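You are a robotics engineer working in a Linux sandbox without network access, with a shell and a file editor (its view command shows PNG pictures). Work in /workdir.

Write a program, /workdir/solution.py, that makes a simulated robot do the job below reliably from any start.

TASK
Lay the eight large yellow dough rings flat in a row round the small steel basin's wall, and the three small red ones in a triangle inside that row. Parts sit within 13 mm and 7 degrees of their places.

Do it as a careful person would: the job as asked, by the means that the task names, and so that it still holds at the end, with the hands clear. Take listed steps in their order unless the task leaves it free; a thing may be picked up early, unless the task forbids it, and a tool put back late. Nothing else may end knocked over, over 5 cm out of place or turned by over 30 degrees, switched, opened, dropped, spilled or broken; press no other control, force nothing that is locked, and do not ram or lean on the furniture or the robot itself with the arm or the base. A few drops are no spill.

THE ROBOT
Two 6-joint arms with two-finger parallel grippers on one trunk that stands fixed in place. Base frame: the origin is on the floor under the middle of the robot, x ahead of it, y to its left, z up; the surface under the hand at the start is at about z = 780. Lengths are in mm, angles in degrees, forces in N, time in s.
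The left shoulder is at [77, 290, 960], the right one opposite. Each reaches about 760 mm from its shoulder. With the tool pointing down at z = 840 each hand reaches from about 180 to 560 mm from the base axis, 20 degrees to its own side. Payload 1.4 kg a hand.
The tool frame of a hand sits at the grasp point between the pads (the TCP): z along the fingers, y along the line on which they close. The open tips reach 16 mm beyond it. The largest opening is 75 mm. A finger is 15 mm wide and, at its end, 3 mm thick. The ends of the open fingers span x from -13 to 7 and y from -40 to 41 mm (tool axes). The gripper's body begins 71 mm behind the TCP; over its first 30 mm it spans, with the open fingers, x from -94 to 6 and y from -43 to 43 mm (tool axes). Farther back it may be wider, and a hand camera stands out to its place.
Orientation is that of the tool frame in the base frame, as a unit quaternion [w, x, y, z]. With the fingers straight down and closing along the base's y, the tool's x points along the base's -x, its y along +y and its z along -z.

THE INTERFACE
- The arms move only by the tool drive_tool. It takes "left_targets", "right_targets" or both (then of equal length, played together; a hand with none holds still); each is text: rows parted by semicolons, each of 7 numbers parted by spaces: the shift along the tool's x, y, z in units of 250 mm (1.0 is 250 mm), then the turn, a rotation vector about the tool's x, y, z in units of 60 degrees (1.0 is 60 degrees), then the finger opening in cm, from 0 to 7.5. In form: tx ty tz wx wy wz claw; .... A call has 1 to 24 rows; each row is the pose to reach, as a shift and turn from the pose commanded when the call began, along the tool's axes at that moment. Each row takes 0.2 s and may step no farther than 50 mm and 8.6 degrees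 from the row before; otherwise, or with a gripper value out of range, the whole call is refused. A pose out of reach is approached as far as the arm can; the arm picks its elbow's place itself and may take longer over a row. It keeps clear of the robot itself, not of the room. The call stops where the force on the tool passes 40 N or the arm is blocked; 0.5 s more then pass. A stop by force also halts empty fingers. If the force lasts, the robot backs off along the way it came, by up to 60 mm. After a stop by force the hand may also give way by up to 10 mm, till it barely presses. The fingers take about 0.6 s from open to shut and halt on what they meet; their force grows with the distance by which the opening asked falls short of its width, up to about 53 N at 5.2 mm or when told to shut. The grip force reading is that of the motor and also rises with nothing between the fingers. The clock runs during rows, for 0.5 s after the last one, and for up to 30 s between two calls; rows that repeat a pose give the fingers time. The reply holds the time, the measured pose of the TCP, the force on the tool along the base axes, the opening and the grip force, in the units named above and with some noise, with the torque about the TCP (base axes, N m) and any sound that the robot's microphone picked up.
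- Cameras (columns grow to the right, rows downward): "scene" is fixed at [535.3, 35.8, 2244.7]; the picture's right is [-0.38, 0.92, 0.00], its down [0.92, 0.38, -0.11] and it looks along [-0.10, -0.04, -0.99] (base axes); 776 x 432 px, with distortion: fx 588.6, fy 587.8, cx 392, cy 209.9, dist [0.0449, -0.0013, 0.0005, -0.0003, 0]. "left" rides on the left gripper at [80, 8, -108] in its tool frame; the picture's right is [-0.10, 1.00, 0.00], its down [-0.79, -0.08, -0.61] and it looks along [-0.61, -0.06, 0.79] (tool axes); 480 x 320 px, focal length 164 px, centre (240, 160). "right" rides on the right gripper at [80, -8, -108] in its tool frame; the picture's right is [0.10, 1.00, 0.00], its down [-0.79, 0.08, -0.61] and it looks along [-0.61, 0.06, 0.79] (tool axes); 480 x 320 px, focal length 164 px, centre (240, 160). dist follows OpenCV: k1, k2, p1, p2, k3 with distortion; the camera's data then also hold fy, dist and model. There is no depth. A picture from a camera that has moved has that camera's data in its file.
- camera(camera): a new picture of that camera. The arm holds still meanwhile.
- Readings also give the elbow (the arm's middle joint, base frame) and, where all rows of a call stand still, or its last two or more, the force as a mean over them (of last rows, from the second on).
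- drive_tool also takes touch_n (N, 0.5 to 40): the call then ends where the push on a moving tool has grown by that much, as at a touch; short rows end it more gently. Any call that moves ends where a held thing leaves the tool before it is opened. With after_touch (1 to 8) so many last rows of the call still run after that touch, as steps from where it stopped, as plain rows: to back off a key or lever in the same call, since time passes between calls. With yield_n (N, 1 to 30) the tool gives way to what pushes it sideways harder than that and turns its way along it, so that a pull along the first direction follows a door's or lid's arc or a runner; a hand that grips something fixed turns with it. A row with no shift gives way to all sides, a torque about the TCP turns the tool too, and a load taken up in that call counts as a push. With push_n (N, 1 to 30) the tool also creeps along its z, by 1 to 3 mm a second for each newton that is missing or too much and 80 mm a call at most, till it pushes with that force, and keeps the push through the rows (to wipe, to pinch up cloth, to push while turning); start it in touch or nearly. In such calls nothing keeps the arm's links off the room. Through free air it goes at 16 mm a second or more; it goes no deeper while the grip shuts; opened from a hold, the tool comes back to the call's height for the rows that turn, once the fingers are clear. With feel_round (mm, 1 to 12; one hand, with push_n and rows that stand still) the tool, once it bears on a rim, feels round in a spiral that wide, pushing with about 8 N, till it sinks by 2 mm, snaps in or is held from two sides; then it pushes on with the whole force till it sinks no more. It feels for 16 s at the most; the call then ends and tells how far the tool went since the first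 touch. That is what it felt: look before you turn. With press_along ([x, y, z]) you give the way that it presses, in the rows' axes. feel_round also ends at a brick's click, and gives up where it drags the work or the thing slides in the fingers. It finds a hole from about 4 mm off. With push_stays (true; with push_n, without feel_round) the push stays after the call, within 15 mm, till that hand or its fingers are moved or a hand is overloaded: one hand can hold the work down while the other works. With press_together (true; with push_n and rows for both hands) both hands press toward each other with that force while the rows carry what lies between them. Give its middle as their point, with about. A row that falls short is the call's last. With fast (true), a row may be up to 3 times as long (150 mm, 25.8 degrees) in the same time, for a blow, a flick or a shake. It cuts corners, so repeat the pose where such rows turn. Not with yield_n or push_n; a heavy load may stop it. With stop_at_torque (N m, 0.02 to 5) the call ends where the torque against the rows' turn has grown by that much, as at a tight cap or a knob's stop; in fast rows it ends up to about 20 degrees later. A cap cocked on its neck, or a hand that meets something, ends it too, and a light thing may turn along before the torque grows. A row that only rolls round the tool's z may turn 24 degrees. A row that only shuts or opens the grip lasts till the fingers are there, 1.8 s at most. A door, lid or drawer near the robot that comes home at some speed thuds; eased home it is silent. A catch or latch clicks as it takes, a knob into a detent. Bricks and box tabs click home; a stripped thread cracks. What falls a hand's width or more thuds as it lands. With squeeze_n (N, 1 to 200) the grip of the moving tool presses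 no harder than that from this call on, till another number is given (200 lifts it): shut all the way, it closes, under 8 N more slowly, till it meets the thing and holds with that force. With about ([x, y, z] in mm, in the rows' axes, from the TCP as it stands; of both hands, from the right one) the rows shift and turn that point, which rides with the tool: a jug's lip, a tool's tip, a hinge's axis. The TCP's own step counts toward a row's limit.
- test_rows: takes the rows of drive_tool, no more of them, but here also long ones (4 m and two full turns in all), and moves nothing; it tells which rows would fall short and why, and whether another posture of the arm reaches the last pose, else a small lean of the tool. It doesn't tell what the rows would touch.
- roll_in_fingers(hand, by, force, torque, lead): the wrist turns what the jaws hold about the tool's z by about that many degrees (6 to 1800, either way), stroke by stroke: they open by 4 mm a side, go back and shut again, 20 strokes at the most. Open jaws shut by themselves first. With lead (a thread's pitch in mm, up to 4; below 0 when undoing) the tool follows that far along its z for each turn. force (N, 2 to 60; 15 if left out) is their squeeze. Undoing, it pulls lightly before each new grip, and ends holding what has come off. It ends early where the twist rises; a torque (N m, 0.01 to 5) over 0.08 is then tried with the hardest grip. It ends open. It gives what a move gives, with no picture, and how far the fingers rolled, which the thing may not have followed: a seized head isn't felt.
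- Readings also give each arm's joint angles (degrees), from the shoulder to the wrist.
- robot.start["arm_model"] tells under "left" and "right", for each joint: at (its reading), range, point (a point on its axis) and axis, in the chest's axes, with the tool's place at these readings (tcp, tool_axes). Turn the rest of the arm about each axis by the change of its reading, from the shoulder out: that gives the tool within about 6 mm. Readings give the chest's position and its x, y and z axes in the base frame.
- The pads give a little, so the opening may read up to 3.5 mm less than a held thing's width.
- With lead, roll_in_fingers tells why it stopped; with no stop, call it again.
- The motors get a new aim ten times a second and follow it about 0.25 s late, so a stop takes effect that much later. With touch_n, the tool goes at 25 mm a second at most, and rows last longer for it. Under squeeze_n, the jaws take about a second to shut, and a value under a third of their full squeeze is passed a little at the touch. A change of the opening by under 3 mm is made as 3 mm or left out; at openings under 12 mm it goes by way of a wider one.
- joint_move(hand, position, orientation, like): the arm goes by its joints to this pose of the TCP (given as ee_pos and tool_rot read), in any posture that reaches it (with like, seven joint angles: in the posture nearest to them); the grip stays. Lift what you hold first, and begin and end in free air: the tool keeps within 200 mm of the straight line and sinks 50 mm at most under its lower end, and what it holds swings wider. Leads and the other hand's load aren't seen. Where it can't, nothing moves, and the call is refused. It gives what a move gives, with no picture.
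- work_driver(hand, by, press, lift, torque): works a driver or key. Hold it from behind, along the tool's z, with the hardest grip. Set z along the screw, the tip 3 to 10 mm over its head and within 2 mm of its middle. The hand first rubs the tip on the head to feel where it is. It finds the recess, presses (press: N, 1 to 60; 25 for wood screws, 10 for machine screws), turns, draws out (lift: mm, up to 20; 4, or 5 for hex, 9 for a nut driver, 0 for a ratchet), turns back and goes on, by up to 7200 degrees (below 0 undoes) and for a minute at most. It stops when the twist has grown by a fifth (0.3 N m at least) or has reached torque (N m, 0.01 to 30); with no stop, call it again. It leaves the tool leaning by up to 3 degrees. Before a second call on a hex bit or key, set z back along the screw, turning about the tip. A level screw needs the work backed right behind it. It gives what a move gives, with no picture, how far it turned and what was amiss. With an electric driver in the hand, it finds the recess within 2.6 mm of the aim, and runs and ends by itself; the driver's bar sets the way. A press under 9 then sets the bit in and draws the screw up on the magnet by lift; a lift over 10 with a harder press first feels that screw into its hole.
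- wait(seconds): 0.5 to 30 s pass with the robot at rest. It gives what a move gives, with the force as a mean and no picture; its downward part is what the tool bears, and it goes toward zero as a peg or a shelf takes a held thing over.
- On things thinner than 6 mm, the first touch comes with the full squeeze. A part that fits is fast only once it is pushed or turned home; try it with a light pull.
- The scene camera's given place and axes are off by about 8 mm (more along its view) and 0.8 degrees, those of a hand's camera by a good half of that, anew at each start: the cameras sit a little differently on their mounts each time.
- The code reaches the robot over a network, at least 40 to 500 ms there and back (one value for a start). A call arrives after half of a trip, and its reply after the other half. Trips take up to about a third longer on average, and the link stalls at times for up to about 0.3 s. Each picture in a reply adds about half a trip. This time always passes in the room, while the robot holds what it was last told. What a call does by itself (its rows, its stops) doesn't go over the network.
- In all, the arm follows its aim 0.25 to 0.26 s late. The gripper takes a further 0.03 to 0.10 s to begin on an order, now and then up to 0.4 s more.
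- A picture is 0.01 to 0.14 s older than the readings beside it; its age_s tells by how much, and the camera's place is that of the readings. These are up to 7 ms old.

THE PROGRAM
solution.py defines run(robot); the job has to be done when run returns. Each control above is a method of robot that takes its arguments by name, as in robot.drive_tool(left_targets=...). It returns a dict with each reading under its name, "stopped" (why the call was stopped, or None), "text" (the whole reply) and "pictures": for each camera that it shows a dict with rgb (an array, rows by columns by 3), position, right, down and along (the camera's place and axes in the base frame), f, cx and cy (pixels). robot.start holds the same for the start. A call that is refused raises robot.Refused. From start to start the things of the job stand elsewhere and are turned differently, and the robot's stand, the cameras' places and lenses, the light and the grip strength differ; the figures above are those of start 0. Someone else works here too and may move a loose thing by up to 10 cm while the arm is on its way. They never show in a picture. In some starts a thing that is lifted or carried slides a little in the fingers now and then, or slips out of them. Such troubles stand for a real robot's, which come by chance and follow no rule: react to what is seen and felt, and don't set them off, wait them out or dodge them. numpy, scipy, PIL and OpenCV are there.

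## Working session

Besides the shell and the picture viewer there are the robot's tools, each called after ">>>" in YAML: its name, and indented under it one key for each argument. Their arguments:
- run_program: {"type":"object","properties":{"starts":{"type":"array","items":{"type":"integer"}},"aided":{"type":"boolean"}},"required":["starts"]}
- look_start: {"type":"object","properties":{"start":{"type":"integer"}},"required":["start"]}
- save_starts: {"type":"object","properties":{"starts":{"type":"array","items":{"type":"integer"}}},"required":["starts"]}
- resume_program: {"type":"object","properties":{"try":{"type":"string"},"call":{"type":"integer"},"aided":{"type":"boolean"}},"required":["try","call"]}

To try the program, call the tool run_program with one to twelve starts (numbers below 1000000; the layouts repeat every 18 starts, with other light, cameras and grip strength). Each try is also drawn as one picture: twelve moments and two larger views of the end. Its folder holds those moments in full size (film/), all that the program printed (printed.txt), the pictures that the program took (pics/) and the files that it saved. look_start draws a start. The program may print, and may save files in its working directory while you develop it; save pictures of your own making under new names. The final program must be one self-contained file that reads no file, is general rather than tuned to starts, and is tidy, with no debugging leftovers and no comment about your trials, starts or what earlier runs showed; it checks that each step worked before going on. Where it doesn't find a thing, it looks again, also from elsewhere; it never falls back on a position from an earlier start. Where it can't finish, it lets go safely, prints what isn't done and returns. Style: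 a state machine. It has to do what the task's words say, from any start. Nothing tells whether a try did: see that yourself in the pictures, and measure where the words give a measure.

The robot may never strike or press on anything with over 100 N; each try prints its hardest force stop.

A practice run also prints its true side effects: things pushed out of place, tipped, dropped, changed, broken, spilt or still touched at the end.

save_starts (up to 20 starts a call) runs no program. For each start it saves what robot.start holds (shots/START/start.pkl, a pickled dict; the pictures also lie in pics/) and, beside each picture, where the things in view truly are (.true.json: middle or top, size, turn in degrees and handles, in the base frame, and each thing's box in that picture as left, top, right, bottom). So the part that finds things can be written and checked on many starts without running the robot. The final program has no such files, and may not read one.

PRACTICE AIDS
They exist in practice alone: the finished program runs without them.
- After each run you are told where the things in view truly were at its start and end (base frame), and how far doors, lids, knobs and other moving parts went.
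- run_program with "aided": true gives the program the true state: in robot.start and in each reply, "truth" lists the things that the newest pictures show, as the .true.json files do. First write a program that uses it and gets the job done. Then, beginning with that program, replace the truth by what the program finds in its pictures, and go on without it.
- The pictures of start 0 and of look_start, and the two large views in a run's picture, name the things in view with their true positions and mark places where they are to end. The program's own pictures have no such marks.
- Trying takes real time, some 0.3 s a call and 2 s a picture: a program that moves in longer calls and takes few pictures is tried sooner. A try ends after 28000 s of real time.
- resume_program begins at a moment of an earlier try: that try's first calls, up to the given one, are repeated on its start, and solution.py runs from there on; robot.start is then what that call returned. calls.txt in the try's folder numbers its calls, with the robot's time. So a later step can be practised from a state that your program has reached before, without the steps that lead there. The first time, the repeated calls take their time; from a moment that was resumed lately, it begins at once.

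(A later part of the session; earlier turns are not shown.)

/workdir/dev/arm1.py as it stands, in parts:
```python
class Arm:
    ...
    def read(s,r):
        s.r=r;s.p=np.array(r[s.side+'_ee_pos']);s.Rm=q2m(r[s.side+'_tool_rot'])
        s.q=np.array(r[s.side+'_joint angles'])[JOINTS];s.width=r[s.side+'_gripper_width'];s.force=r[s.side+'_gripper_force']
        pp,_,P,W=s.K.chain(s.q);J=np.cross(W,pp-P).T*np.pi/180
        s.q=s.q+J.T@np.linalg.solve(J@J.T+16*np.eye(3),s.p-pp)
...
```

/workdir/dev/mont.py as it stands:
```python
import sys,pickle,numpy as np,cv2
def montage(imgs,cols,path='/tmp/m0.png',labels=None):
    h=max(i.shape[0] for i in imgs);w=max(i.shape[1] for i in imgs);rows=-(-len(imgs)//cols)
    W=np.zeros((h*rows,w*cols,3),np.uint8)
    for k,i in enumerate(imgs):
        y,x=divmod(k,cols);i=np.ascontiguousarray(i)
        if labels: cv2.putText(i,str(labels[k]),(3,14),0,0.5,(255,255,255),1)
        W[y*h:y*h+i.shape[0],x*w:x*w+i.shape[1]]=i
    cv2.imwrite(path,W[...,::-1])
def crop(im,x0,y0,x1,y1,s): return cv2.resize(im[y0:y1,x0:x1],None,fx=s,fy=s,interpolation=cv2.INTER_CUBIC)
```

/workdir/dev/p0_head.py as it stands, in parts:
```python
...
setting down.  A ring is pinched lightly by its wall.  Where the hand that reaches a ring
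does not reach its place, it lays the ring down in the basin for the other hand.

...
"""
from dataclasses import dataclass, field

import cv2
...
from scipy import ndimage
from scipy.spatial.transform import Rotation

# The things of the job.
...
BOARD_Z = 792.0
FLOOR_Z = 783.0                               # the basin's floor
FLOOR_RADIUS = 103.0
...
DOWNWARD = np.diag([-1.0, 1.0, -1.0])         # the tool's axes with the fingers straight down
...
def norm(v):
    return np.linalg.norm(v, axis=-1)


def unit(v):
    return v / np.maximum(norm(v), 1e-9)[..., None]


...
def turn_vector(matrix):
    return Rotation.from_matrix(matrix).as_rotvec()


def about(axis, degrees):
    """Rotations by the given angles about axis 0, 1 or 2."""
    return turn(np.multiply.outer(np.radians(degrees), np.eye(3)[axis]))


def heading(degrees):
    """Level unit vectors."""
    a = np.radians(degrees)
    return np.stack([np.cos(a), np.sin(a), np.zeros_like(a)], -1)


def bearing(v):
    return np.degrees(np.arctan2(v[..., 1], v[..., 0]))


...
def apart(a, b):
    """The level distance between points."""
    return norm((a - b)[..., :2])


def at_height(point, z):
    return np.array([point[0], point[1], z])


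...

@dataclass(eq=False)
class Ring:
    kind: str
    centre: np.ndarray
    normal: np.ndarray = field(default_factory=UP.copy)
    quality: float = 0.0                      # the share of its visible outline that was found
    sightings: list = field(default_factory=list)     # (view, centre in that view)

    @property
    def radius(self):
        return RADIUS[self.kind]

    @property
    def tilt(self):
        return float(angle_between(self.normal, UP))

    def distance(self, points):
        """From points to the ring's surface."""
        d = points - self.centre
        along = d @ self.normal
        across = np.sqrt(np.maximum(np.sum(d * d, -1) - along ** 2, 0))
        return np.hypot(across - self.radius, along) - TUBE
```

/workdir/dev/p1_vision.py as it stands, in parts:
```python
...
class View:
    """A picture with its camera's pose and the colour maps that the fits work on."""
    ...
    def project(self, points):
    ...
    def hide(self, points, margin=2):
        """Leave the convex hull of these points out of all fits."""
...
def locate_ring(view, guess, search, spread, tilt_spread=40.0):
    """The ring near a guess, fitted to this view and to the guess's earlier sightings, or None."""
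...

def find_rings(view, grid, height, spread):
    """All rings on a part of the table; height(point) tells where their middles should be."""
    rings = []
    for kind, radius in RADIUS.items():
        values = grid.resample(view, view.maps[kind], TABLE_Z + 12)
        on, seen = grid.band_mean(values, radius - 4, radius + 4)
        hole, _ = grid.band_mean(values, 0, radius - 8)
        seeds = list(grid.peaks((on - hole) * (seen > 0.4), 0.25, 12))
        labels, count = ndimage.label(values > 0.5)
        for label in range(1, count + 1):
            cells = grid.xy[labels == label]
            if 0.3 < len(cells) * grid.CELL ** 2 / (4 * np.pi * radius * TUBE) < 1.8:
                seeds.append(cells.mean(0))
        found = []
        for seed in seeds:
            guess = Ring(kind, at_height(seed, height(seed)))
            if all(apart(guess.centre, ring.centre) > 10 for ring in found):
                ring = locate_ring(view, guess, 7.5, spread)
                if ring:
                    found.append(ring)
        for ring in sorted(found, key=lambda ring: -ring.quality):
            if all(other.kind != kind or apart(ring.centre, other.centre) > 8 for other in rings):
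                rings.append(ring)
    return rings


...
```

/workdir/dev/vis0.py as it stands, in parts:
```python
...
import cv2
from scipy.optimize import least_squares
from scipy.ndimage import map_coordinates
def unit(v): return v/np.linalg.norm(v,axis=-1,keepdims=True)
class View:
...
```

View /tmp/m0.png

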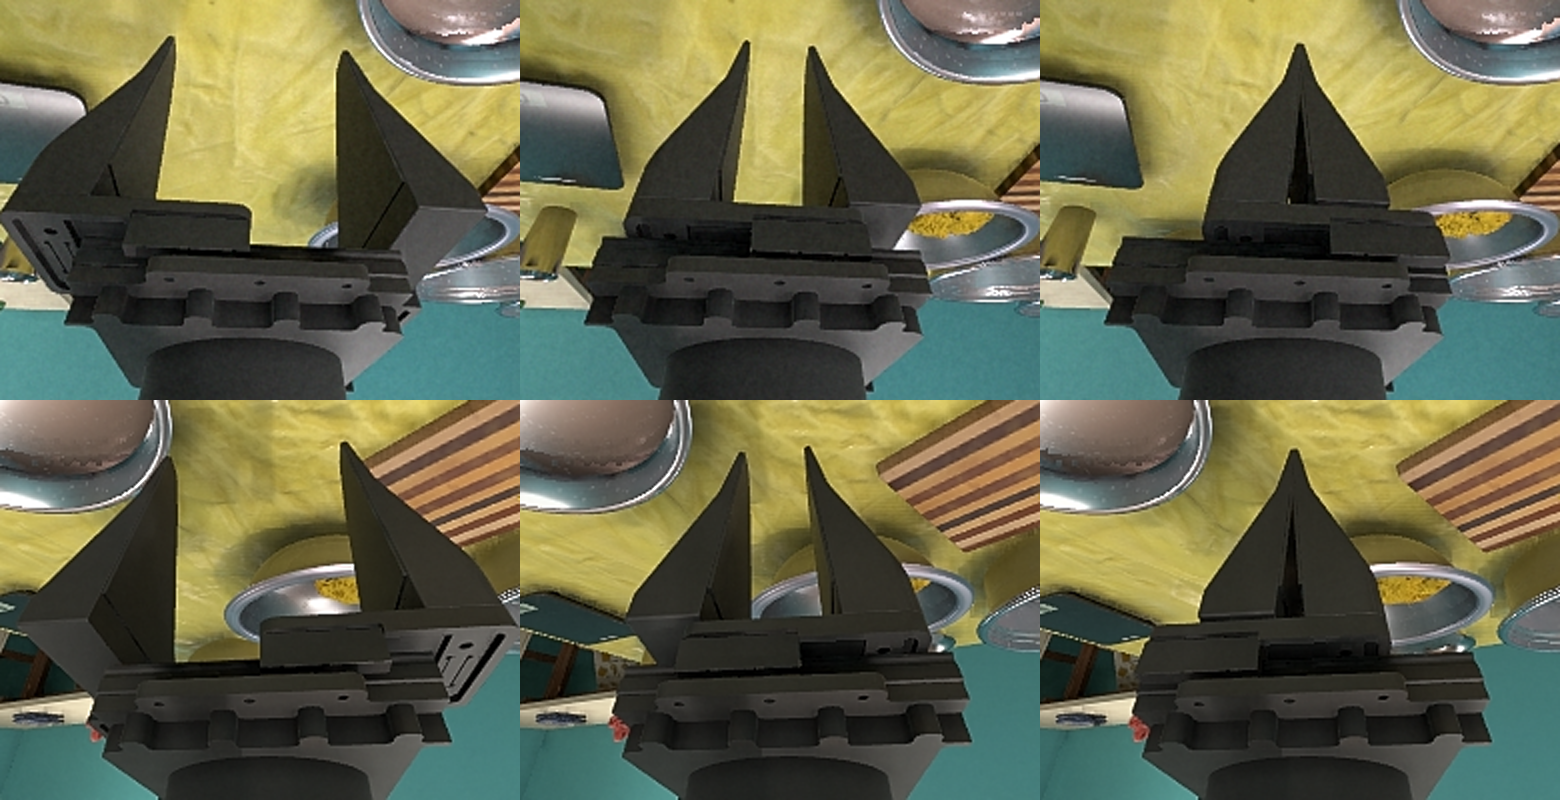

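```bash
cd /workdir/dev; cat > t_finger.py <<'E'
from mont import *
exec(open('p0_head.py').read()+open('p1_vision.py').read())
np.set_printoptions(precision=2,suppress=True,linewidth=170)
def q2m(q): return Rotation.from_quat([q[1],q[2],q[3],q[0]]).as_matrix()
def toolview(pic,rd,side):
    v=View(pic);R=q2m(rd[side+'_tool_rot']);p=np.array(rd[side+'_ee_pos']);v.position=R.T@(v.position-p);v.axes=R.T@v.axes;return v
def tip(v,bg,point):
    u0,v0=np.round(v.project(point)).astype(int);win=np.s_[v0-14:v0+22,u0-20:u0+21]
    a=v.rgb[win][...,:2].mean(-1)
    if bg is None:
        b=np.median(a[:6])*np.ones_like(a)
        if a[:5].std()>10 or b[0,0]<100: return None
    else: b=bg.rgb[win][...,:2].mean(-1)
    dark=np.percentile(a[-8:],15)
    cover=np.clip(((b-a)/np.maximum(b-dark,10)-0.15)/0.7,0,1)
    lab,n=ndimage.label(cover>0.5);k=np.bincount(lab[-1][lab[-1]>0]).argmax();cover*=ndimage.binary_dilation(lab==k,iterations=3)
    w=cover.sum(1);i=np.argmax(w>=5);t=(5-w[i-1])/(w[i]-w[i-1]);c=cover[i-1:i+1].sum(0)
    return np.array([u0-20+c@np.arange(41)/c.sum(),v0-14+i-1+t])
def ray(v,px): return v.axes@np.r_[(px-v.middle)/v.focal,1]
if __name__=='__main__':
    st,L=pickle.load(open('/workdir/runs/006_start5/log.pkl','rb'))
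    F=[(k['camera'],toolview(r['pictures'][k['camera']],L[i-1][3],k['camera']),L[i-1][3][k['camera']+'_gripper_width'],r['pictures'][k['camera']]['rgb']) for i,(n,t,k,r) in enumerate(L) if n=='camera' and t=='finger']
    ims=[]
    for side,G in (('right',F[:5]),('left',F[5:])):
        A=[];B=[]
        for _,v,w,rgb in G[:3]:
            for s in (-1,1):
                px=tip(v,G[4][1] if w>30 else G[0][1],np.array([3,s*(w/2+1.5),16]));d=unit(ray(v,px));M=np.eye(3)-np.outer(d,d)
                A.append(np.c_[M,M[:,1]*s]);B.append(M@(v.position-[0,s*w/2,0]))
        x=np.linalg.lstsq(np.vstack(A),np.concatenate(B),rcond=None)[0];print(side,x,np.abs(np.vstack(A)@x-np.concatenate(B)).max())
    X=[]
    for s in range(18):
        st=pickle.load(open(f'/workdir/shots/{s}/start.pkl','rb'))
        for side in ('left','right'):
            v=toolview(st['pictures'][side],st,side);w=st[side+'_gripper_width'];A=[];B=[]
            try:
                for sg in (-1,1):
                    px=tip(v,None,np.array([3,sg*(w/2+1.5),16]));d=unit(ray(v,px));M=np.eye(3)-np.outer(d,d);A.append(M);B.append(M@(v.position-[0,sg*(w/2+1.3),0]))
            except Exception: continue
            x=np.linalg.lstsq(np.vstack(A),np.concatenate(B),rcond=None)[0];X.append(x);print(s,side,x,np.abs(np.vstack(A)@x-np.concatenate(B)).max().round(2),v.position)
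    print(np.median(X,0),np.std(X,0))
E
python3 t_finger.py
```

```text
right [ 0.99 -1.02 15.97  2.3 ] 1.02446135772668
left [ 0.38 -1.38 14.09  2.15] 1.2700608422721702
nan nan
numpy/_core/fromnumeric.py:3860: RuntimeWarning: Mean of empty slice.
  return _methods._mean(a, axis=axis, dtype=dtype,
numpy/_core/_methods.py:144: RuntimeWarning: invalid value encountered in scalar divide
  ret = ret.dtype.type(ret / rcount)
numpy/_core/_methods.py:222: RuntimeWarning: Degrees of freedom <= 0 for slice
  ret = _var(a, axis=axis, dtype=dtype, out=out, ddof=ddof,
numpy/_core/_methods.py:180: RuntimeWarning: invalid value encountered in divide
  arrmean = um.true_divide(arrmean, div, out=arrmean,
numpy/_core/_methods.py:214: RuntimeWarning: invalid value encountered in scalar divide
  ret = ret.dtype.type(ret / rcount)
```

```bash
cd /workdir/dev; cat > /tmp/a.py <<'E'
src=open('t_finger.py').read().split("if __name__")[0];exec(src)
st,L=pickle.load(open('/workdir/runs/006_start5/log.pkl','rb'))
F=[(k['camera'],toolview(r['pictures'][k['camera']],L[i-1][3],k['camera']),L[i-1][3][k['camera']+'_gripper_width'],r['pictures'][k['camera']]['rgb']) for i,(n,t,k,r) in enumerate(L) if n=='camera' and t=='finger']
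ims=[]
for side,G in (('right',F[:5]),('left',F[5:])):
    for _,v,w,rgb in G[:4]:
        o=[]
        for s in (-1,1):
            P=np.array([1,s*(w/2+2.2),15]);px=tip(v,G[4][1] if w>30 else G[0][1],P);o+=[px-v.project(P)]
            if w in(75,26.0):
                u0,v0=np.round(px).astype(int);im=cv2.resize(rgb[v0-10:v0+14,u0-12:u0+12],None,fx=8,fy=8,interpolation=0);cv2.circle(im,tuple(np.int32((px-[u0-12,v0-10]+.5)*8)),2,(255,0,0),-1);ims.append(im)
        print(side,w,o,v.position)
montage(ims,8)
s=pickle.load(open('/workdir/shots/3/start.pkl','rb'));v=toolview(s['pictures']['left'],s,'left');print(v.project(np.array([3,39,16.])))
E
python3 /tmp/a.py
```

```text
Traceback (most recent call last):
  File "/tmp/a.py", line 1, in <module>
    src=open('t_finger.py').read().split("if __name__")[0];exec(src)
                                                           ~~~~^^^^^
  File "<string>", line 1, in <module>
ModuleNotFoundError: No module named 'mont'
```

View /tmp/m0.png

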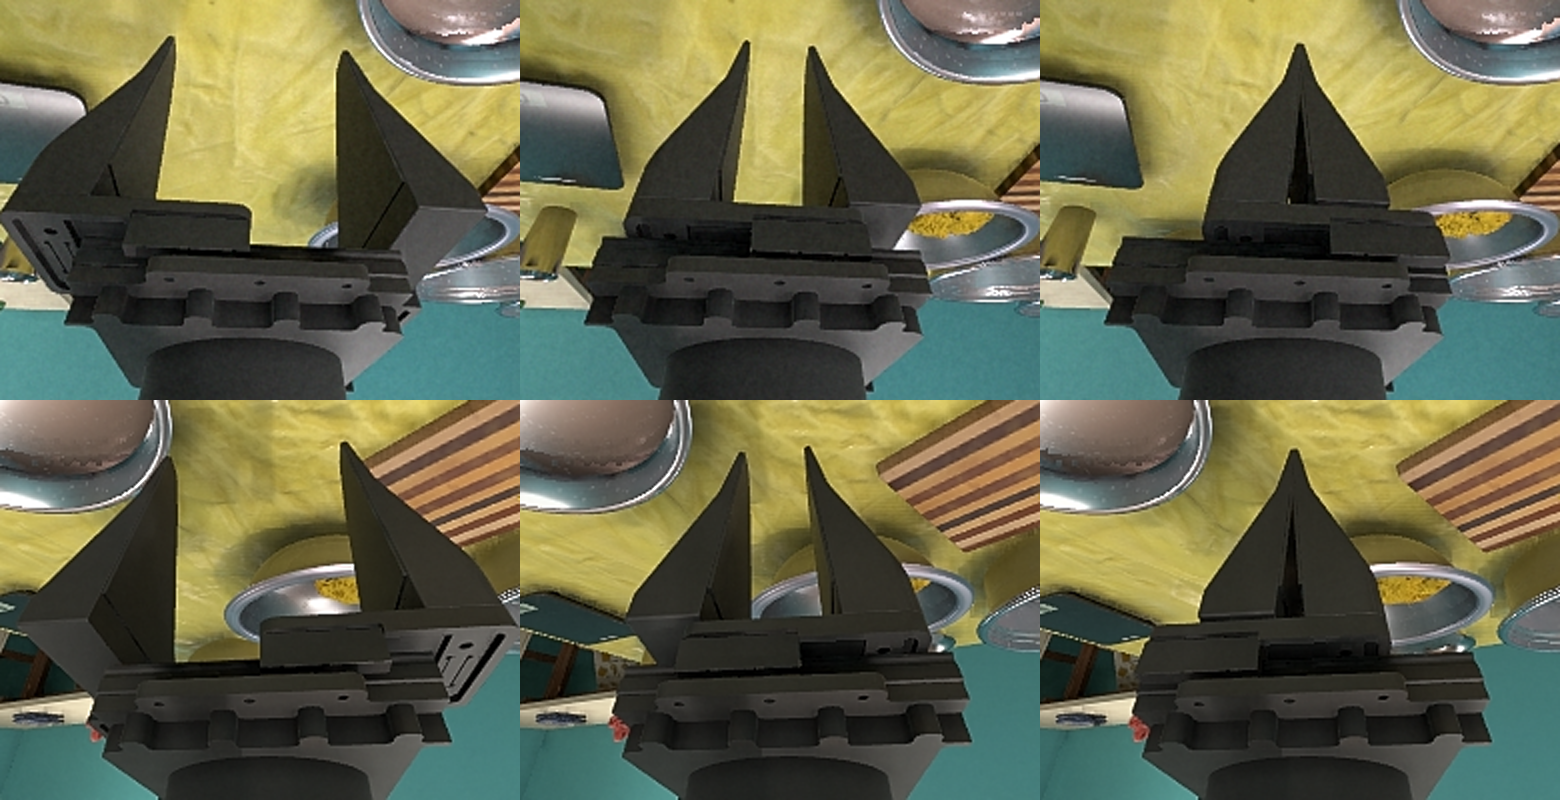

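```bash
cd /workdir/dev; PYTHONPATH=. python3 /tmp/a.py && echo ok
```

```text
Traceback (most recent call last):
  File "/tmp/a.py", line 1, in <module>
    src=open('t_finger.py').read().split("if __name__")[0];exec(src)
                                                           ~~~~^^^^^
  File "<string>", line 1, in <module>
  File "/workdir/dev/mont.py", line 1, in <module>
    import sys,pickle,numpy as np,cv2
ModuleNotFoundError: No module named 'cv2'
```

```bash
cd /workdir/dev; cp /tmp/a.py a.py; python3 a.py && echo ok
```

```text
right 75.0 [array([-0.77, -1.43]), array([-0.97, -1.45])] [  80.13   -8.21 -108.74]
right 50.1 [array([-1.05, -0.5 ]), array([-1.17, -0.69])] [  80.33   -8.48 -108.98]
right 26.0 [array([-1.54,  0.7 ]), array([-1.23, -0.48])] [  80.21   -8.38 -109.18]
right 14.0 [array([-1.08,  0.9 ]), array([-1.15, -0.52])] [  80.36   -8.49 -109.18]
left 75.0 [array([-1.4 , -0.03]), array([-1.74,  0.37])] [  79.82    8.57 -106.9 ]
left 50.1 [array([-1.66,  1.02]), array([-1.32,  2.13])] [  79.88    8.54 -106.83]
left 26.0 [array([-1.49,  1.43]), array([-1.35,  3.05])] [  79.78    8.54 -106.9 ]
left 14.0 [array([-1.61,  1.86]), array([-1.38,  3.22])] [  80.03    8.59 -106.75]
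[283.78 138.69]
ok
```

View /tmp/m0.png

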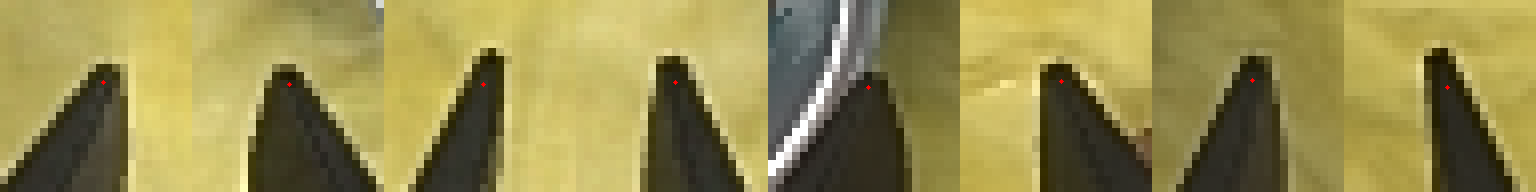

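```bash
cd /workdir/dev; sed -i 's/w>=5);t=(5-w/w>=1.8);t=(1.8-w/; s/c=cover\[i-1:i+1\].sum(0)/c=cover[i-1:i+2].sum(0)/; s/a\[:5\].std()>10 or b\[0,0\]<100/a[:5].std()>22 or b[0,0]<75/; s/sg\*(w\/2+1.3)/sg*(w\/2+1.6)/' t_finger.py; sed -i 's/except Exception: continue/except TypeError: continue/' t_finger.py; python3 t_finger.py 2>&1 | tail -40
```

```text
/workdir/dev/t_finger.py:18: RuntimeWarning: invalid value encountered in scalar divide
  return np.array([u0-20+c@np.arange(41)/c.sum(),v0-14+i-1+t])
right [ 3.61 -1.2  16.34  1.73] 0.1704365783909645
left [ 2.65 -1.33 15.1   1.67] 0.2060832441401157
0 right [ 9.28 -2.84  8.47] 0.09 [  79.6    -7.36 -108.66]
2 left [ 4.65  4.04 22.05] 3.09 [  80.73    8.11 -107.01]
Traceback (most recent call last):
  File "/workdir/dev/t_finger.py", line 40, in <module>
    x=np.linalg.lstsq(np.vstack(A),np.concatenate(B),rcond=None)[0];X.append(x);print(s,side,x,np.abs(np.vstack(A)@x-np.concatenate(B)).max().round(2),v.position)
      ~~~~~~~~~~~~~~~^^^^^^^^^^^^^^^^^^^^^^^^^^^^^^^^^^^^^^^^^^^
numpy.linalg.LinAlgError: SVD did not converge in Linear Least Squares
 ** On entry to DLASCL parameter number  4 had an illegal value
 ** On entry to DLASCL parameter number  4 had an illegal value
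```

```bash
cd /workdir/dev; python3 - <<'E'
s=open('p0_head.py').read()
s=s.replace("it lays the ring down in the basin for the other hand.","it lays the ring down within reach of the other hand.")
s=s.replace("from dataclasses import dataclass, field\n","from dataclasses import dataclass, field, replace\n")
s=s.replace("from scipy.spatial.transform import Rotation\n","from scipy.optimize import least_squares\nfrom scipy.spatial.transform import Rotation\n")
s=s.replace("FLOOR_Z = 783.0 ","FLOOR_Z = 784.0 ")
s=s.replace('''
UP = np''','''
# The hand, in its tool frame.
FINGER = np.array([                           # sections: z, least x, greatest x, thickness
    [16, -2.5, 3.5, 3], [11, -5, 4.5, 3.3], [5, -7.5, 5.5, 3.8], [-2, -10, 6.5, 4.5],
    [-11, -14, 7, 5.5], [-22, -20, 7, 7.5], [-37, -32, 7, 15], [-52, -45, 7, 24]])
FINGERTIP = np.array([3.5, 1.7, 16.0])        # the corner that the camera sees; y from the pad
PINCH_X = 0.0                                 # where the pads meet a ring
BODY = ((-94, 7), (-43, 43), (-110, -71))
WRIST = ((-90, 0), (-45, 45), (-200, -150))
CAMERA = ((62, 98), (-23, 23), (-125, -92))

UP = np''')
s=s.replace('''    sightings: list = field(default_factory=list)     # (view, centre in that view)
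''','''    sightings: list = field(default_factory=list)     # (view, centre in that view)
    examined: bool = False                    # a hand camera has measured how it lies
    faulty: bool = False                      # it rests on another ring or on the wall
    tries: int = 0
''')
s=s.replace('''@dataclass(eq=False)
class Ring''','''def corners(box):
    return np.stack(np.meshgrid(*box), -1).reshape(-1, 3).astype(float)


def finger(opening, side):
    """Points on the edges of one finger (side -1 or 1): four for each section."""
    return np.array([[(x, side * (opening / 2 + y), z) for x in (low, high) for y in (0, thick)]
                     for z, low, high, thick in FINGER])


def excess(value, scale):
    """A cost that grows as the square of a positive value."""
    return (np.maximum(value, 0) / scale) ** 2


@dataclass(eq=False)
class Ring''')
open('p0_head.py','w').write(s)
s=open('p1_vision.py').read()
s=s.replace('''def find_rings(view, grid, height, spread):
    """All rings on a part of the table; height(point) tells where their middles should be."""''','''def find_rings(view, grid, resting, spread, tilt_spread):
    """All rings on a part of the table; resting(kind, point) tells how one would lie there."""''')
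s=s.replace("guess = Ring(kind, at_height(seed, height(seed)))","guess = resting(kind, seed)")
s=s.replace("ring = locate_ring(view, guess, 7.5, spread)\n","ring = locate_ring(view, guess, 7.5, spread, tilt_spread)\n")
s+='''

def find_fingertip(view, bare, point):
    """The direction to the fingertip near a point, or None; bare shows what is behind it."""
    left, top = np.round(view.project(point)).astype(int) - (20, 16)
    window = np.s_[top:top + 38, left:left + 41]
    front, back = (v.rgb[window][..., :2].mean(-1) for v in (view, bare))
    contrast = back - np.percentile(front[-8:], 15)
    cover = np.clip(((back - front) / np.maximum(contrast, 10) - 0.15) / 0.7, 0, 1)
    labels, _ = ndimage.label(cover > 0.5)
    if not labels[-1].any():
        return None
    cover *= ndimage.binary_dilation(labels == np.bincount(labels[-1])[1:].argmax() + 1, iterations=3)
    width = cover.sum(1)
    row = int(np.argmax(width >= 1.8))        # half the width of the blunt end, whatever the blur
    if not 3 <= row < 30:
        return None
    column = np.average(np.arange(41), weights=cover[row - 1:row + 2].sum(0))
    if contrast[row - 3:row + 5, max(int(column) - 4, 0):int(column) + 6].min() < 25:
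        return None
    pixel = (left + column, top + row - (width[row] - 1.8) / (width[row] - width[row - 1]))
    return unit(view.axes @ np.r_[(pixel - view.middle) / view.focal, 1])
'''
open('p1_vision.py','w').write(s)
E
cat > p2_arm.py <<'E'


# ---------------------------------------------------------------------------- the arms

JOINTS = [0, 1, 3, 4, 5, 6]                   # of the seven readings; the third is a dummy
ELBOW, ROLL = 2, 5
TRAVEL_Z = 842.0                              # fingertips and rings pass over the basin from here up


class Stopped(Exception):
    """The robot ended a move early."""


def posture(azimuth, pitch, yaw, roll):
    """The tool's axes for the angles of the arm's plane and of the wrist."""
    return about(2, azimuth) @ about(1, pitch) @ about(0, yaw) @ about(2, roll) @ DOWNWARD


def wrist_angles(azimuth, rotation):
    """The inverse of posture: pitch, yaw and roll."""
    m = about(2, -azimuth) @ rotation @ DOWNWARD
    return np.degrees([np.arctan2(m[..., 0, 2], m[..., 2, 2]), -np.arcsin(np.clip(m[..., 1, 2], -1, 1)),
                       np.arctan2(m[..., 1, 0], m[..., 1, 1])])


def phasor(degrees):
    return np.exp(1j * np.radians(degrees))


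class Kinematics:
    """An arm that swings about the vertical, pitches thrice, yaws and rolls.

    Points in the arm's plane are complex numbers: height + 1j * distance from the base.
    """

    def __init__(self, start, side):
        model = start["arm_model"][side]
        chest, origin = np.array(start["chest axes"]), np.array(start["chest position"])
        points = np.array(model["point"])[JOINTS] @ chest + origin
        axes = np.array(model["axis"])[JOINTS] @ chest
        tool = Rotation.from_matrix((np.array(model["tool_axes"]) @ chest).T).as_matrix()
        wrist = points[5] + axes[5] * ((points[4] - points[5]) @ axes[5])
        outward = unit(np.cross(axes[1], UP))
        self.base = at_height(points[0], 0.0)
        self.wrist = (wrist - np.array(model["tcp"]) @ chest - origin) @ tool
        chain = (np.vstack([points[1:4], wrist]) - self.base) @ (UP + 1j * outward)
        upper, fore, link = np.diff(chain)
        pitch, yaw, roll = wrist_angles(bearing(outward), tool)
        self.shoulder, self.upper, self.fore = chain[0], abs(upper), abs(fore)
        self.link = link / phasor(pitch)
        # The angles of the plane, the links and the wrist are gearing @ joints + zero.
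        self.gearing = np.diag(np.sign([axes[0] @ UP, 1, 1, 1, axes[4] @ outward, axes[5] @ UP]))
        self.gearing[[2, 3, 3], [1, 1, 2]] = 1
        angles = np.r_[bearing(outward), np.angle([upper, fore], deg=True), pitch, yaw, roll]
        self.zero = angles - self.gearing @ np.array(model["at"])[JOINTS]
        self.limits = np.array(model["range"])[JOINTS].T
        self.limits[0, ELBOW] = self.zero[1] - self.zero[2] + 7       # just short of straight

    def forward(self, joints):
        azimuth, upper, fore, pitch, yaw, roll = (joints @ self.gearing.T + self.zero).T
        rotation = posture(azimuth, pitch, yaw, roll)
        wrist = self.shoulder + self.upper * phasor(upper) + self.fore * phasor(fore) + self.link * phasor(pitch)
        place = self.base + heading(azimuth) * wrist.imag[..., None] + UP * wrist.real[..., None]
        return place - rotation @ self.wrist, rotation

    def inverse(self, position, rotation):
        """The joints for tool poses; out of reach, the elbow comes out straight."""
        wrist = position + rotation @ self.wrist - self.base
        azimuth = bearing(wrist)
        pitch, yaw, roll = wrist_angles(azimuth, rotation)
        span = wrist[..., 2] + 1j * norm(wrist[..., :2]) - self.shoulder - self.link * phasor(pitch)
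        cosine = (abs(span) ** 2 - self.upper ** 2 - self.fore ** 2) / (2 * self.upper * self.fore)
        bend = np.degrees(np.arccos(np.clip(cosine, -1, 1)))
        upper = np.angle(span / (self.upper + self.fore * phasor(bend)), deg=True)
        return self.joints_for(np.stack([azimuth, upper, upper + bend, pitch, yaw, roll], -1))

    def joints_for(self, angles):
        return (angles - self.zero) @ np.linalg.inv(self.gearing).T

    def margins(self, joints):
        return np.minimum(joints - self.limits[0], self.limits[1] - joints)

    def between(self, first, last):
        """Joints that ease the tool from one pose to another, straight in height and radius."""
        (start, end), turns = self.forward(np.array([first, last]))
        angle = max(np.degrees(norm(turn_vector(turns[0].T @ turns[1]))), abs(last - first)[[0, ROLL]].max())
        count = int(np.ceil(max(norm(end - start) / 26, angle / 5))) + 1
        part = 0.5 - 0.5 * np.cos(np.pi * np.arange(1, count + 1) / count)
        plain = first + np.outer(part, last - first)
        ends = np.array([(bearing(p - self.base), apart(p, self.base), p[2]) for p in (start, end)])
        azimuth, radius, height = (ends[0] + np.outer(part, ends[1] - ends[0])).T
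        places = self.base + heading(azimuth) * radius[:, None] + np.outer(height, UP)
        exact = self.inverse(places, self.forward(plain)[1])
        return np.where((self.margins(exact) > 0).all(1)[:, None], exact, plain)


class Arm:
    """An arm with its hand and camera, corrected for joint friction and for crooked readings."""
    FRICTION = np.array([0.28, 1.4, 0.8, 1.1, 0.85, 0.75])    # by how much a moving joint trails
    SPREAD = np.array([2.5, 2.5, 2.5, 2.5, 2.5, 3.0, 25.0, 25.0, 4.0])    # of offsets and shift

    def __init__(self, robot, side):
        self.robot, self.side = robot, side
        self.kinematics = Kinematics(robot.start, side)
        self.read(robot.start)
        self.aim = self.joints.copy()         # the joints of the commanded pose
        self.opening = self.width
        self.lag = np.array([-self.FRICTION, self.FRICTION])      # going down, going up
        self.offsets, self.shift = np.zeros(6), np.zeros(3)       # from the readings to the table
        self.landmarks = []                   # (joints, point in the camera's frame, on the table)
        view = View(robot.start["pictures"][side])
        position, rotation = self.pose()
        self.mount = self.given_mount = (view.position - position) @ rotation
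        self.mount_axes = rotation.T @ view.axes
        self.parked = False

    # Poses

    def read(self, reply):
        rotation = Rotation.from_quat(np.roll(reply[self.side + "_tool_rot"], -1)).as_matrix()
        self.joints = self.kinematics.inverse(np.array(reply[self.side + "_ee_pos"]), rotation)
        self.width = reply[self.side + "_gripper_width"]
        self.squeeze = reply[self.side + "_gripper_force"]
        if reply["stopped"]:
            self.aim = self.joints.copy()
            raise Stopped(reply["stopped"])

    def pose(self):
        position, rotation = self.kinematics.forward(self.joints + self.offsets)
        return position + self.shift, rotation

    def solve(self, position, rotation):
        return self.kinematics.inverse(position - self.shift, rotation) - self.offsets

    def strain(self, position, rotation):
        """A cost for poses near the end of the arm's reach; infinite for those beyond it."""
        margins = self.kinematics.margins(self.solve(position, rotation))
        cost = excess([10, 10, 24, 10, 10, 10] - margins, np.array([5, 5, 12, 5, 5, 8])).sum(-1)
        return np.where((margins > [4, 4, 9, 3, 4, 4]).all(-1), cost, np.inf)

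    def tucked(self, azimuth):
        """Joints with the hand drawn in high above the table."""
        return self.kinematics.joints_for(np.array([azimuth, 8.0, 84.0, 0.0, 0.0, 0.0]))

    def azimuth(self, joints):
        return (self.kinematics.gearing @ joints + self.kinematics.zero)[0]

    # Moves

    def drive(self, aims, openings):
        for i in range(0, len(aims), 24):
            origin, frame = self.kinematics.forward(self.aim)
            positions, rotations = self.kinematics.forward(np.array(aims[i:i + 24]))
            rows = np.column_stack([(positions - origin) @ frame / 250,
                                    np.degrees(turn_vector(frame.T @ rotations)) / 60,
                                    np.array(openings[i:i + 24]) / 10])
            text = "; ".join(" ".join(f"{value:.6f}" for value in row) for row in rows)
            reply = self.robot.drive_tool(**{self.side + "_targets": text})
            self.aim, self.opening = aims[i:i + 24][-1], openings[i:i + 24][-1]
            self.read(reply)

    def follow(self, goals, learn=False):
        """Move through the goals (joints), leading each joint by as much as it trails."""
        path = [self.joints]
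        for goal in goals:
            path.extend(self.kinematics.between(path[-1], goal))
        aims, reached, way = [self.aim], self.joints, np.zeros(6, int)
        for joints in path[1:]:
            moving = abs(joints - reached) > 0.08
            new_way = np.where(moving, np.sign(joints - reached), way).astype(int)
            lag = np.where(new_way > 0, self.lag[1], self.lag[0])
            if (new_way != way).any() and not way.all():      # take up the slack before setting off
                aims.append(np.where(new_way != way, reached + lag, aims[-1]))
            aims.append(np.where(moving, joints + lag, aims[-1]))
            reached, way = np.where(moving, joints, reached), new_way
        rows = []
        for first, last in zip(aims, aims[1:]):
            (start, end), turns = self.kinematics.forward(np.array([first, last]))
            angle = np.degrees(norm(turn_vector(turns[0].T @ turns[1])))
            count = int(max(norm(end - start) / 46, angle / 8)) + 1
            rows.extend(np.linspace(first, last, count + 1)[1:])
        rows += [rows[-1]] * 2
        self.drive(rows, [self.opening] * len(rows))
        if learn:
            missed = np.clip(reached - self.joints, -0.7, 0.7)
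            self.lag += 0.45 * missed * np.array([way < 0, way > 0])

    def travel(self, position, rotation):
        """Go to a pose at travelling height, from another such pose or from the parking place."""
        goal = self.solve(position, rotation)
        goals = [self.tucked(self.azimuth(goal)), goal] if self.parked else [goal]
        self.parked = False
        self.follow(np.clip(goals, *self.kinematics.limits))

    def step(self, position, rotation, tolerance=np.inf, touching=False):
        """Make a short move, mending it while it is off by over tolerance; returns what it is off by."""
        goal = np.clip(self.solve(position, rotation), *self.kinematics.limits)
        for _ in range(3):
            self.follow([goal], learn=not touching)
            error = self.pose()[0] - position
            if norm(error) < tolerance:
                break
        return error

    def rise(self, along_tool=0.0):
        """Draw back along the fingers by so much, then go straight up to travelling height."""
        position, rotation = self.pose()
        back = position - along_tool * rotation[:, 2]
        top = at_height(back, max(back[2], TRAVEL_Z + FINGER[0, 0] * -rotation[2, 2]))
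        goals = [self.solve(p, rotation) for p in ([back, top] if along_tool else [top])]
        self.follow(np.clip(goals, *self.kinematics.limits))

    def park(self):
        """Swing out of the scene camera's view; the move by joints also sets the commanded pose anew."""
        if self.parked:
            return
        self.follow([self.tucked(self.azimuth(self.joints))])
        goal = self.tucked(75.0 * np.sign(self.kinematics.base[1]))
        position, rotation = self.kinematics.forward(goal)
        reply = self.robot.joint_move(hand=self.side, position=position.tolist(),
                                      orientation=np.roll(Rotation.from_matrix(rotation).as_quat(), 1).tolist(),
                                      like=np.insert(goal, 2, 0.0).tolist())
        self.aim = goal
        self.read(reply)
        self.parked = True

    # The fingers

    def open(self, *openings):
        self.drive([self.aim] * len(openings), openings)

    def pinch(self, widest):
        """Close by small steps, each from a wider opening, till the fingers press lightly."""
        for opening in np.arange(widest, 9.2, -0.35):
            self.open(opening + 4, opening)
            if self.squeeze > 1.6:
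                return True
        return False

    # The camera

    def look(self):
        """A picture, posed in the table's frame, with the hand itself masked."""
        view = View(self.robot.camera(camera=self.side)["pictures"][self.side])
        rotation = view.axes @ self.mount_axes.T
        self.joints = self.kinematics.inverse(view.position - rotation @ self.given_mount, rotation)
        position, rotation = self.pose()
        view.position, view.axes = position + rotation @ self.mount, rotation @ self.mount_axes
        parts = [corners((BODY[0], (-70, 70), (-110, FINGER[-1, 0])))]
        for side in (-1, 1):
            parts += [finger(self.width, side)[:6], finger(self.width, side)[5:]]
        for part in parts:
            view.hide(position + part.reshape(-1, 3) @ rotation.T)
        return view

    def mount_error(self, wide, narrow):
        """From two pictures with the fingers wide and nearly shut: how far off the camera is, or None."""
        position, rotation = self.pose()
        matrix, pull = np.eye(3) / 400, np.zeros(3)
        sights = []
        for side in (-1, 1):
            tip = position + rotation @ ((FINGERTIP + (0, 37.5, 0)) * (1, side, 1))
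            ray = find_fingertip(wide, narrow, tip)
            if ray is None:
                return None
            across = np.eye(3) - np.outer(ray, ray)
            matrix, pull = matrix + across, pull + across @ (tip - wide.position)
            sights.append((across, tip - wide.position))
        error = np.linalg.solve(matrix, pull)
        misfit = max(norm(across @ (error - offset)) for across, offset in sights)
        return error @ rotation if misfit < 1.0 and norm(error) < 15 else None

    def note(self, view, seen, place):
        """Remember that what the view shows at seen lies at place on the table."""
        self.landmarks.append((self.joints, (seen - view.position) @ view.axes, place.copy()))

    def anchor(self, view, seen, place):
        """Shift the arm's frame, till the next refit, so that seen comes to lie at place."""
        self.shift = self.shift + place - seen
        view.position = view.position + place - seen

    def refit(self):
        """Fit the joints' offsets and the shift to all landmarks."""
        if not self.landmarks:
            return
        joints, seen, places = map(np.array, zip(*self.landmarks))
        rays, distances = unit(seen), norm(seen)[:, None]

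        def misfits(x):
            position, rotation = self.kinematics.forward(joints + x[:6])
            in_tool = np.einsum("ni,nij->nj", places - position - x[6:], rotation)
            error = (in_tool - self.mount) @ self.mount_axes - seen
            along = np.sum(error * rays, 1)[:, None] * rays
            return np.r_[((error - along) / 2.5 + along / (1 + 0.015 * distances)).ravel(), x / self.SPREAD]

        fit = least_squares(misfits, np.r_[self.offsets, self.shift], loss="soft_l1", x_scale=self.SPREAD)
        self.offsets, self.shift = fit.x[:6], fit.x[6:]
E
cat > t_kin.py <<'E'
from mont import *
exec(''.join(open(f).read() for f in ('p0_head.py','p1_vision.py','p2_arm.py')))
np.set_printoptions(precision=2,suppress=True,linewidth=170)
class Fake: pass
for run in ('006_start5','008_start13'):
  st,L=pickle.load(open(f'/workdir/runs/{run}/log.pkl','rb'))
  for side in ('left','right'):
    K=Kinematics(st,side);R=[r for n,t,k,r in L if n=='drive_tool']
    q=np.array([r[side+'_joint angles'] for r in R])[:,JOINTS];p=np.array([r[side+'_ee_pos'] for r in R]);M=Rotation.from_quat([np.roll(r[side+'_tool_rot'],-1) for r in R]).as_matrix()
    a,b=K.forward(q);print(side,abs(a-p).max(0),abs(K.inverse(p,M)-q).max(0),abs(K.inverse(a,b)-q).max(),K.limits[0])
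    rob=Fake();rob.start=st;A=Arm(rob,side);print(A.mount,A.tucked(75*np.sign(K.base[1])),K.forward(A.tucked(75*np.sign(K.base[1])))[0],len(K.between(q[0],q[30])))
st,L=pickle.load(open('/workdir/runs/006_start5/log.pkl','rb'));ims=[]
for side in ('right','left'):
    rob=Fake();rob.start=st;A=Arm(rob,side)
    I=[i for i,(n,t,k,r) in enumerate(L) if n=='camera' and t=='finger' and k['camera']==side]
    def look(i):
        A.read(L[i-1][3]);rob.camera=lambda camera:L[i][3];return A.look()
    e=A.mount_error(look(I[0]),look(I[3]));print(e);A.mount=A.mount+e
    for i in (I[0],I[2],I[3]):
        v=look(i);im=v.rgb.astype(np.uint8).copy();m=np.isnan(v.maps['red']).astype(np.uint8);im[m>cv2.erode(m,np.ones((3,3)))]=(255,0,0);ims.append(crop(im,110,120,370,320,2))
montage(ims,3)
E
python3 t_kin.py
```

```text
left [0.5  0.85 0.68] [0.13 0.44 0.86 0.45 0.11 0.13] 4.192202140984591e-13 [-148.    -88.     20.77  -88.      2.   -118.  ]
[  79.17    8.33 -106.91] [-75.     7.99  89.77  82.25  90.    -0.  ] [ 128.3   554.37 1007.46] 13
right [0.55 0.77 0.58] [0.09 0.17 0.16 0.19 0.1  0.12] 1.8118839761882555e-13 [-148.    -88.     20.76  -88.      2.   -118.  ]
[  80.38   -7.93 -108.57] [-75.     8.    89.76  82.24  90.    -0.  ] [ 128.35 -554.85 1007.37] 2
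left [0.52 0.62 0.72] [0.11 0.13 0.19 0.2  0.14 0.16] 9.947598300641403e-14 [-148.    -88.     20.76  -88.      2.   -118.  ]
[  79.29    8.11 -107.1 ] [-75.01   7.99  89.76  82.24  90.    -0.  ] [ 128.17  554.61 1007.48] 10
right [0.69 0.56 0.47] [0.16 0.14 0.18 0.14 0.09 0.16] 7.105427357601002e-14 [-148.    -88.     20.77  -88.      2.   -118.  ]
[  80.06   -7.92 -109.31] [-74.98   8.    89.77  82.23  90.     0.  ] [ 128.06 -554.58 1007.45] 2
[-1.11  0.76 -1.07]
[1.11 1.94 0.87]
```

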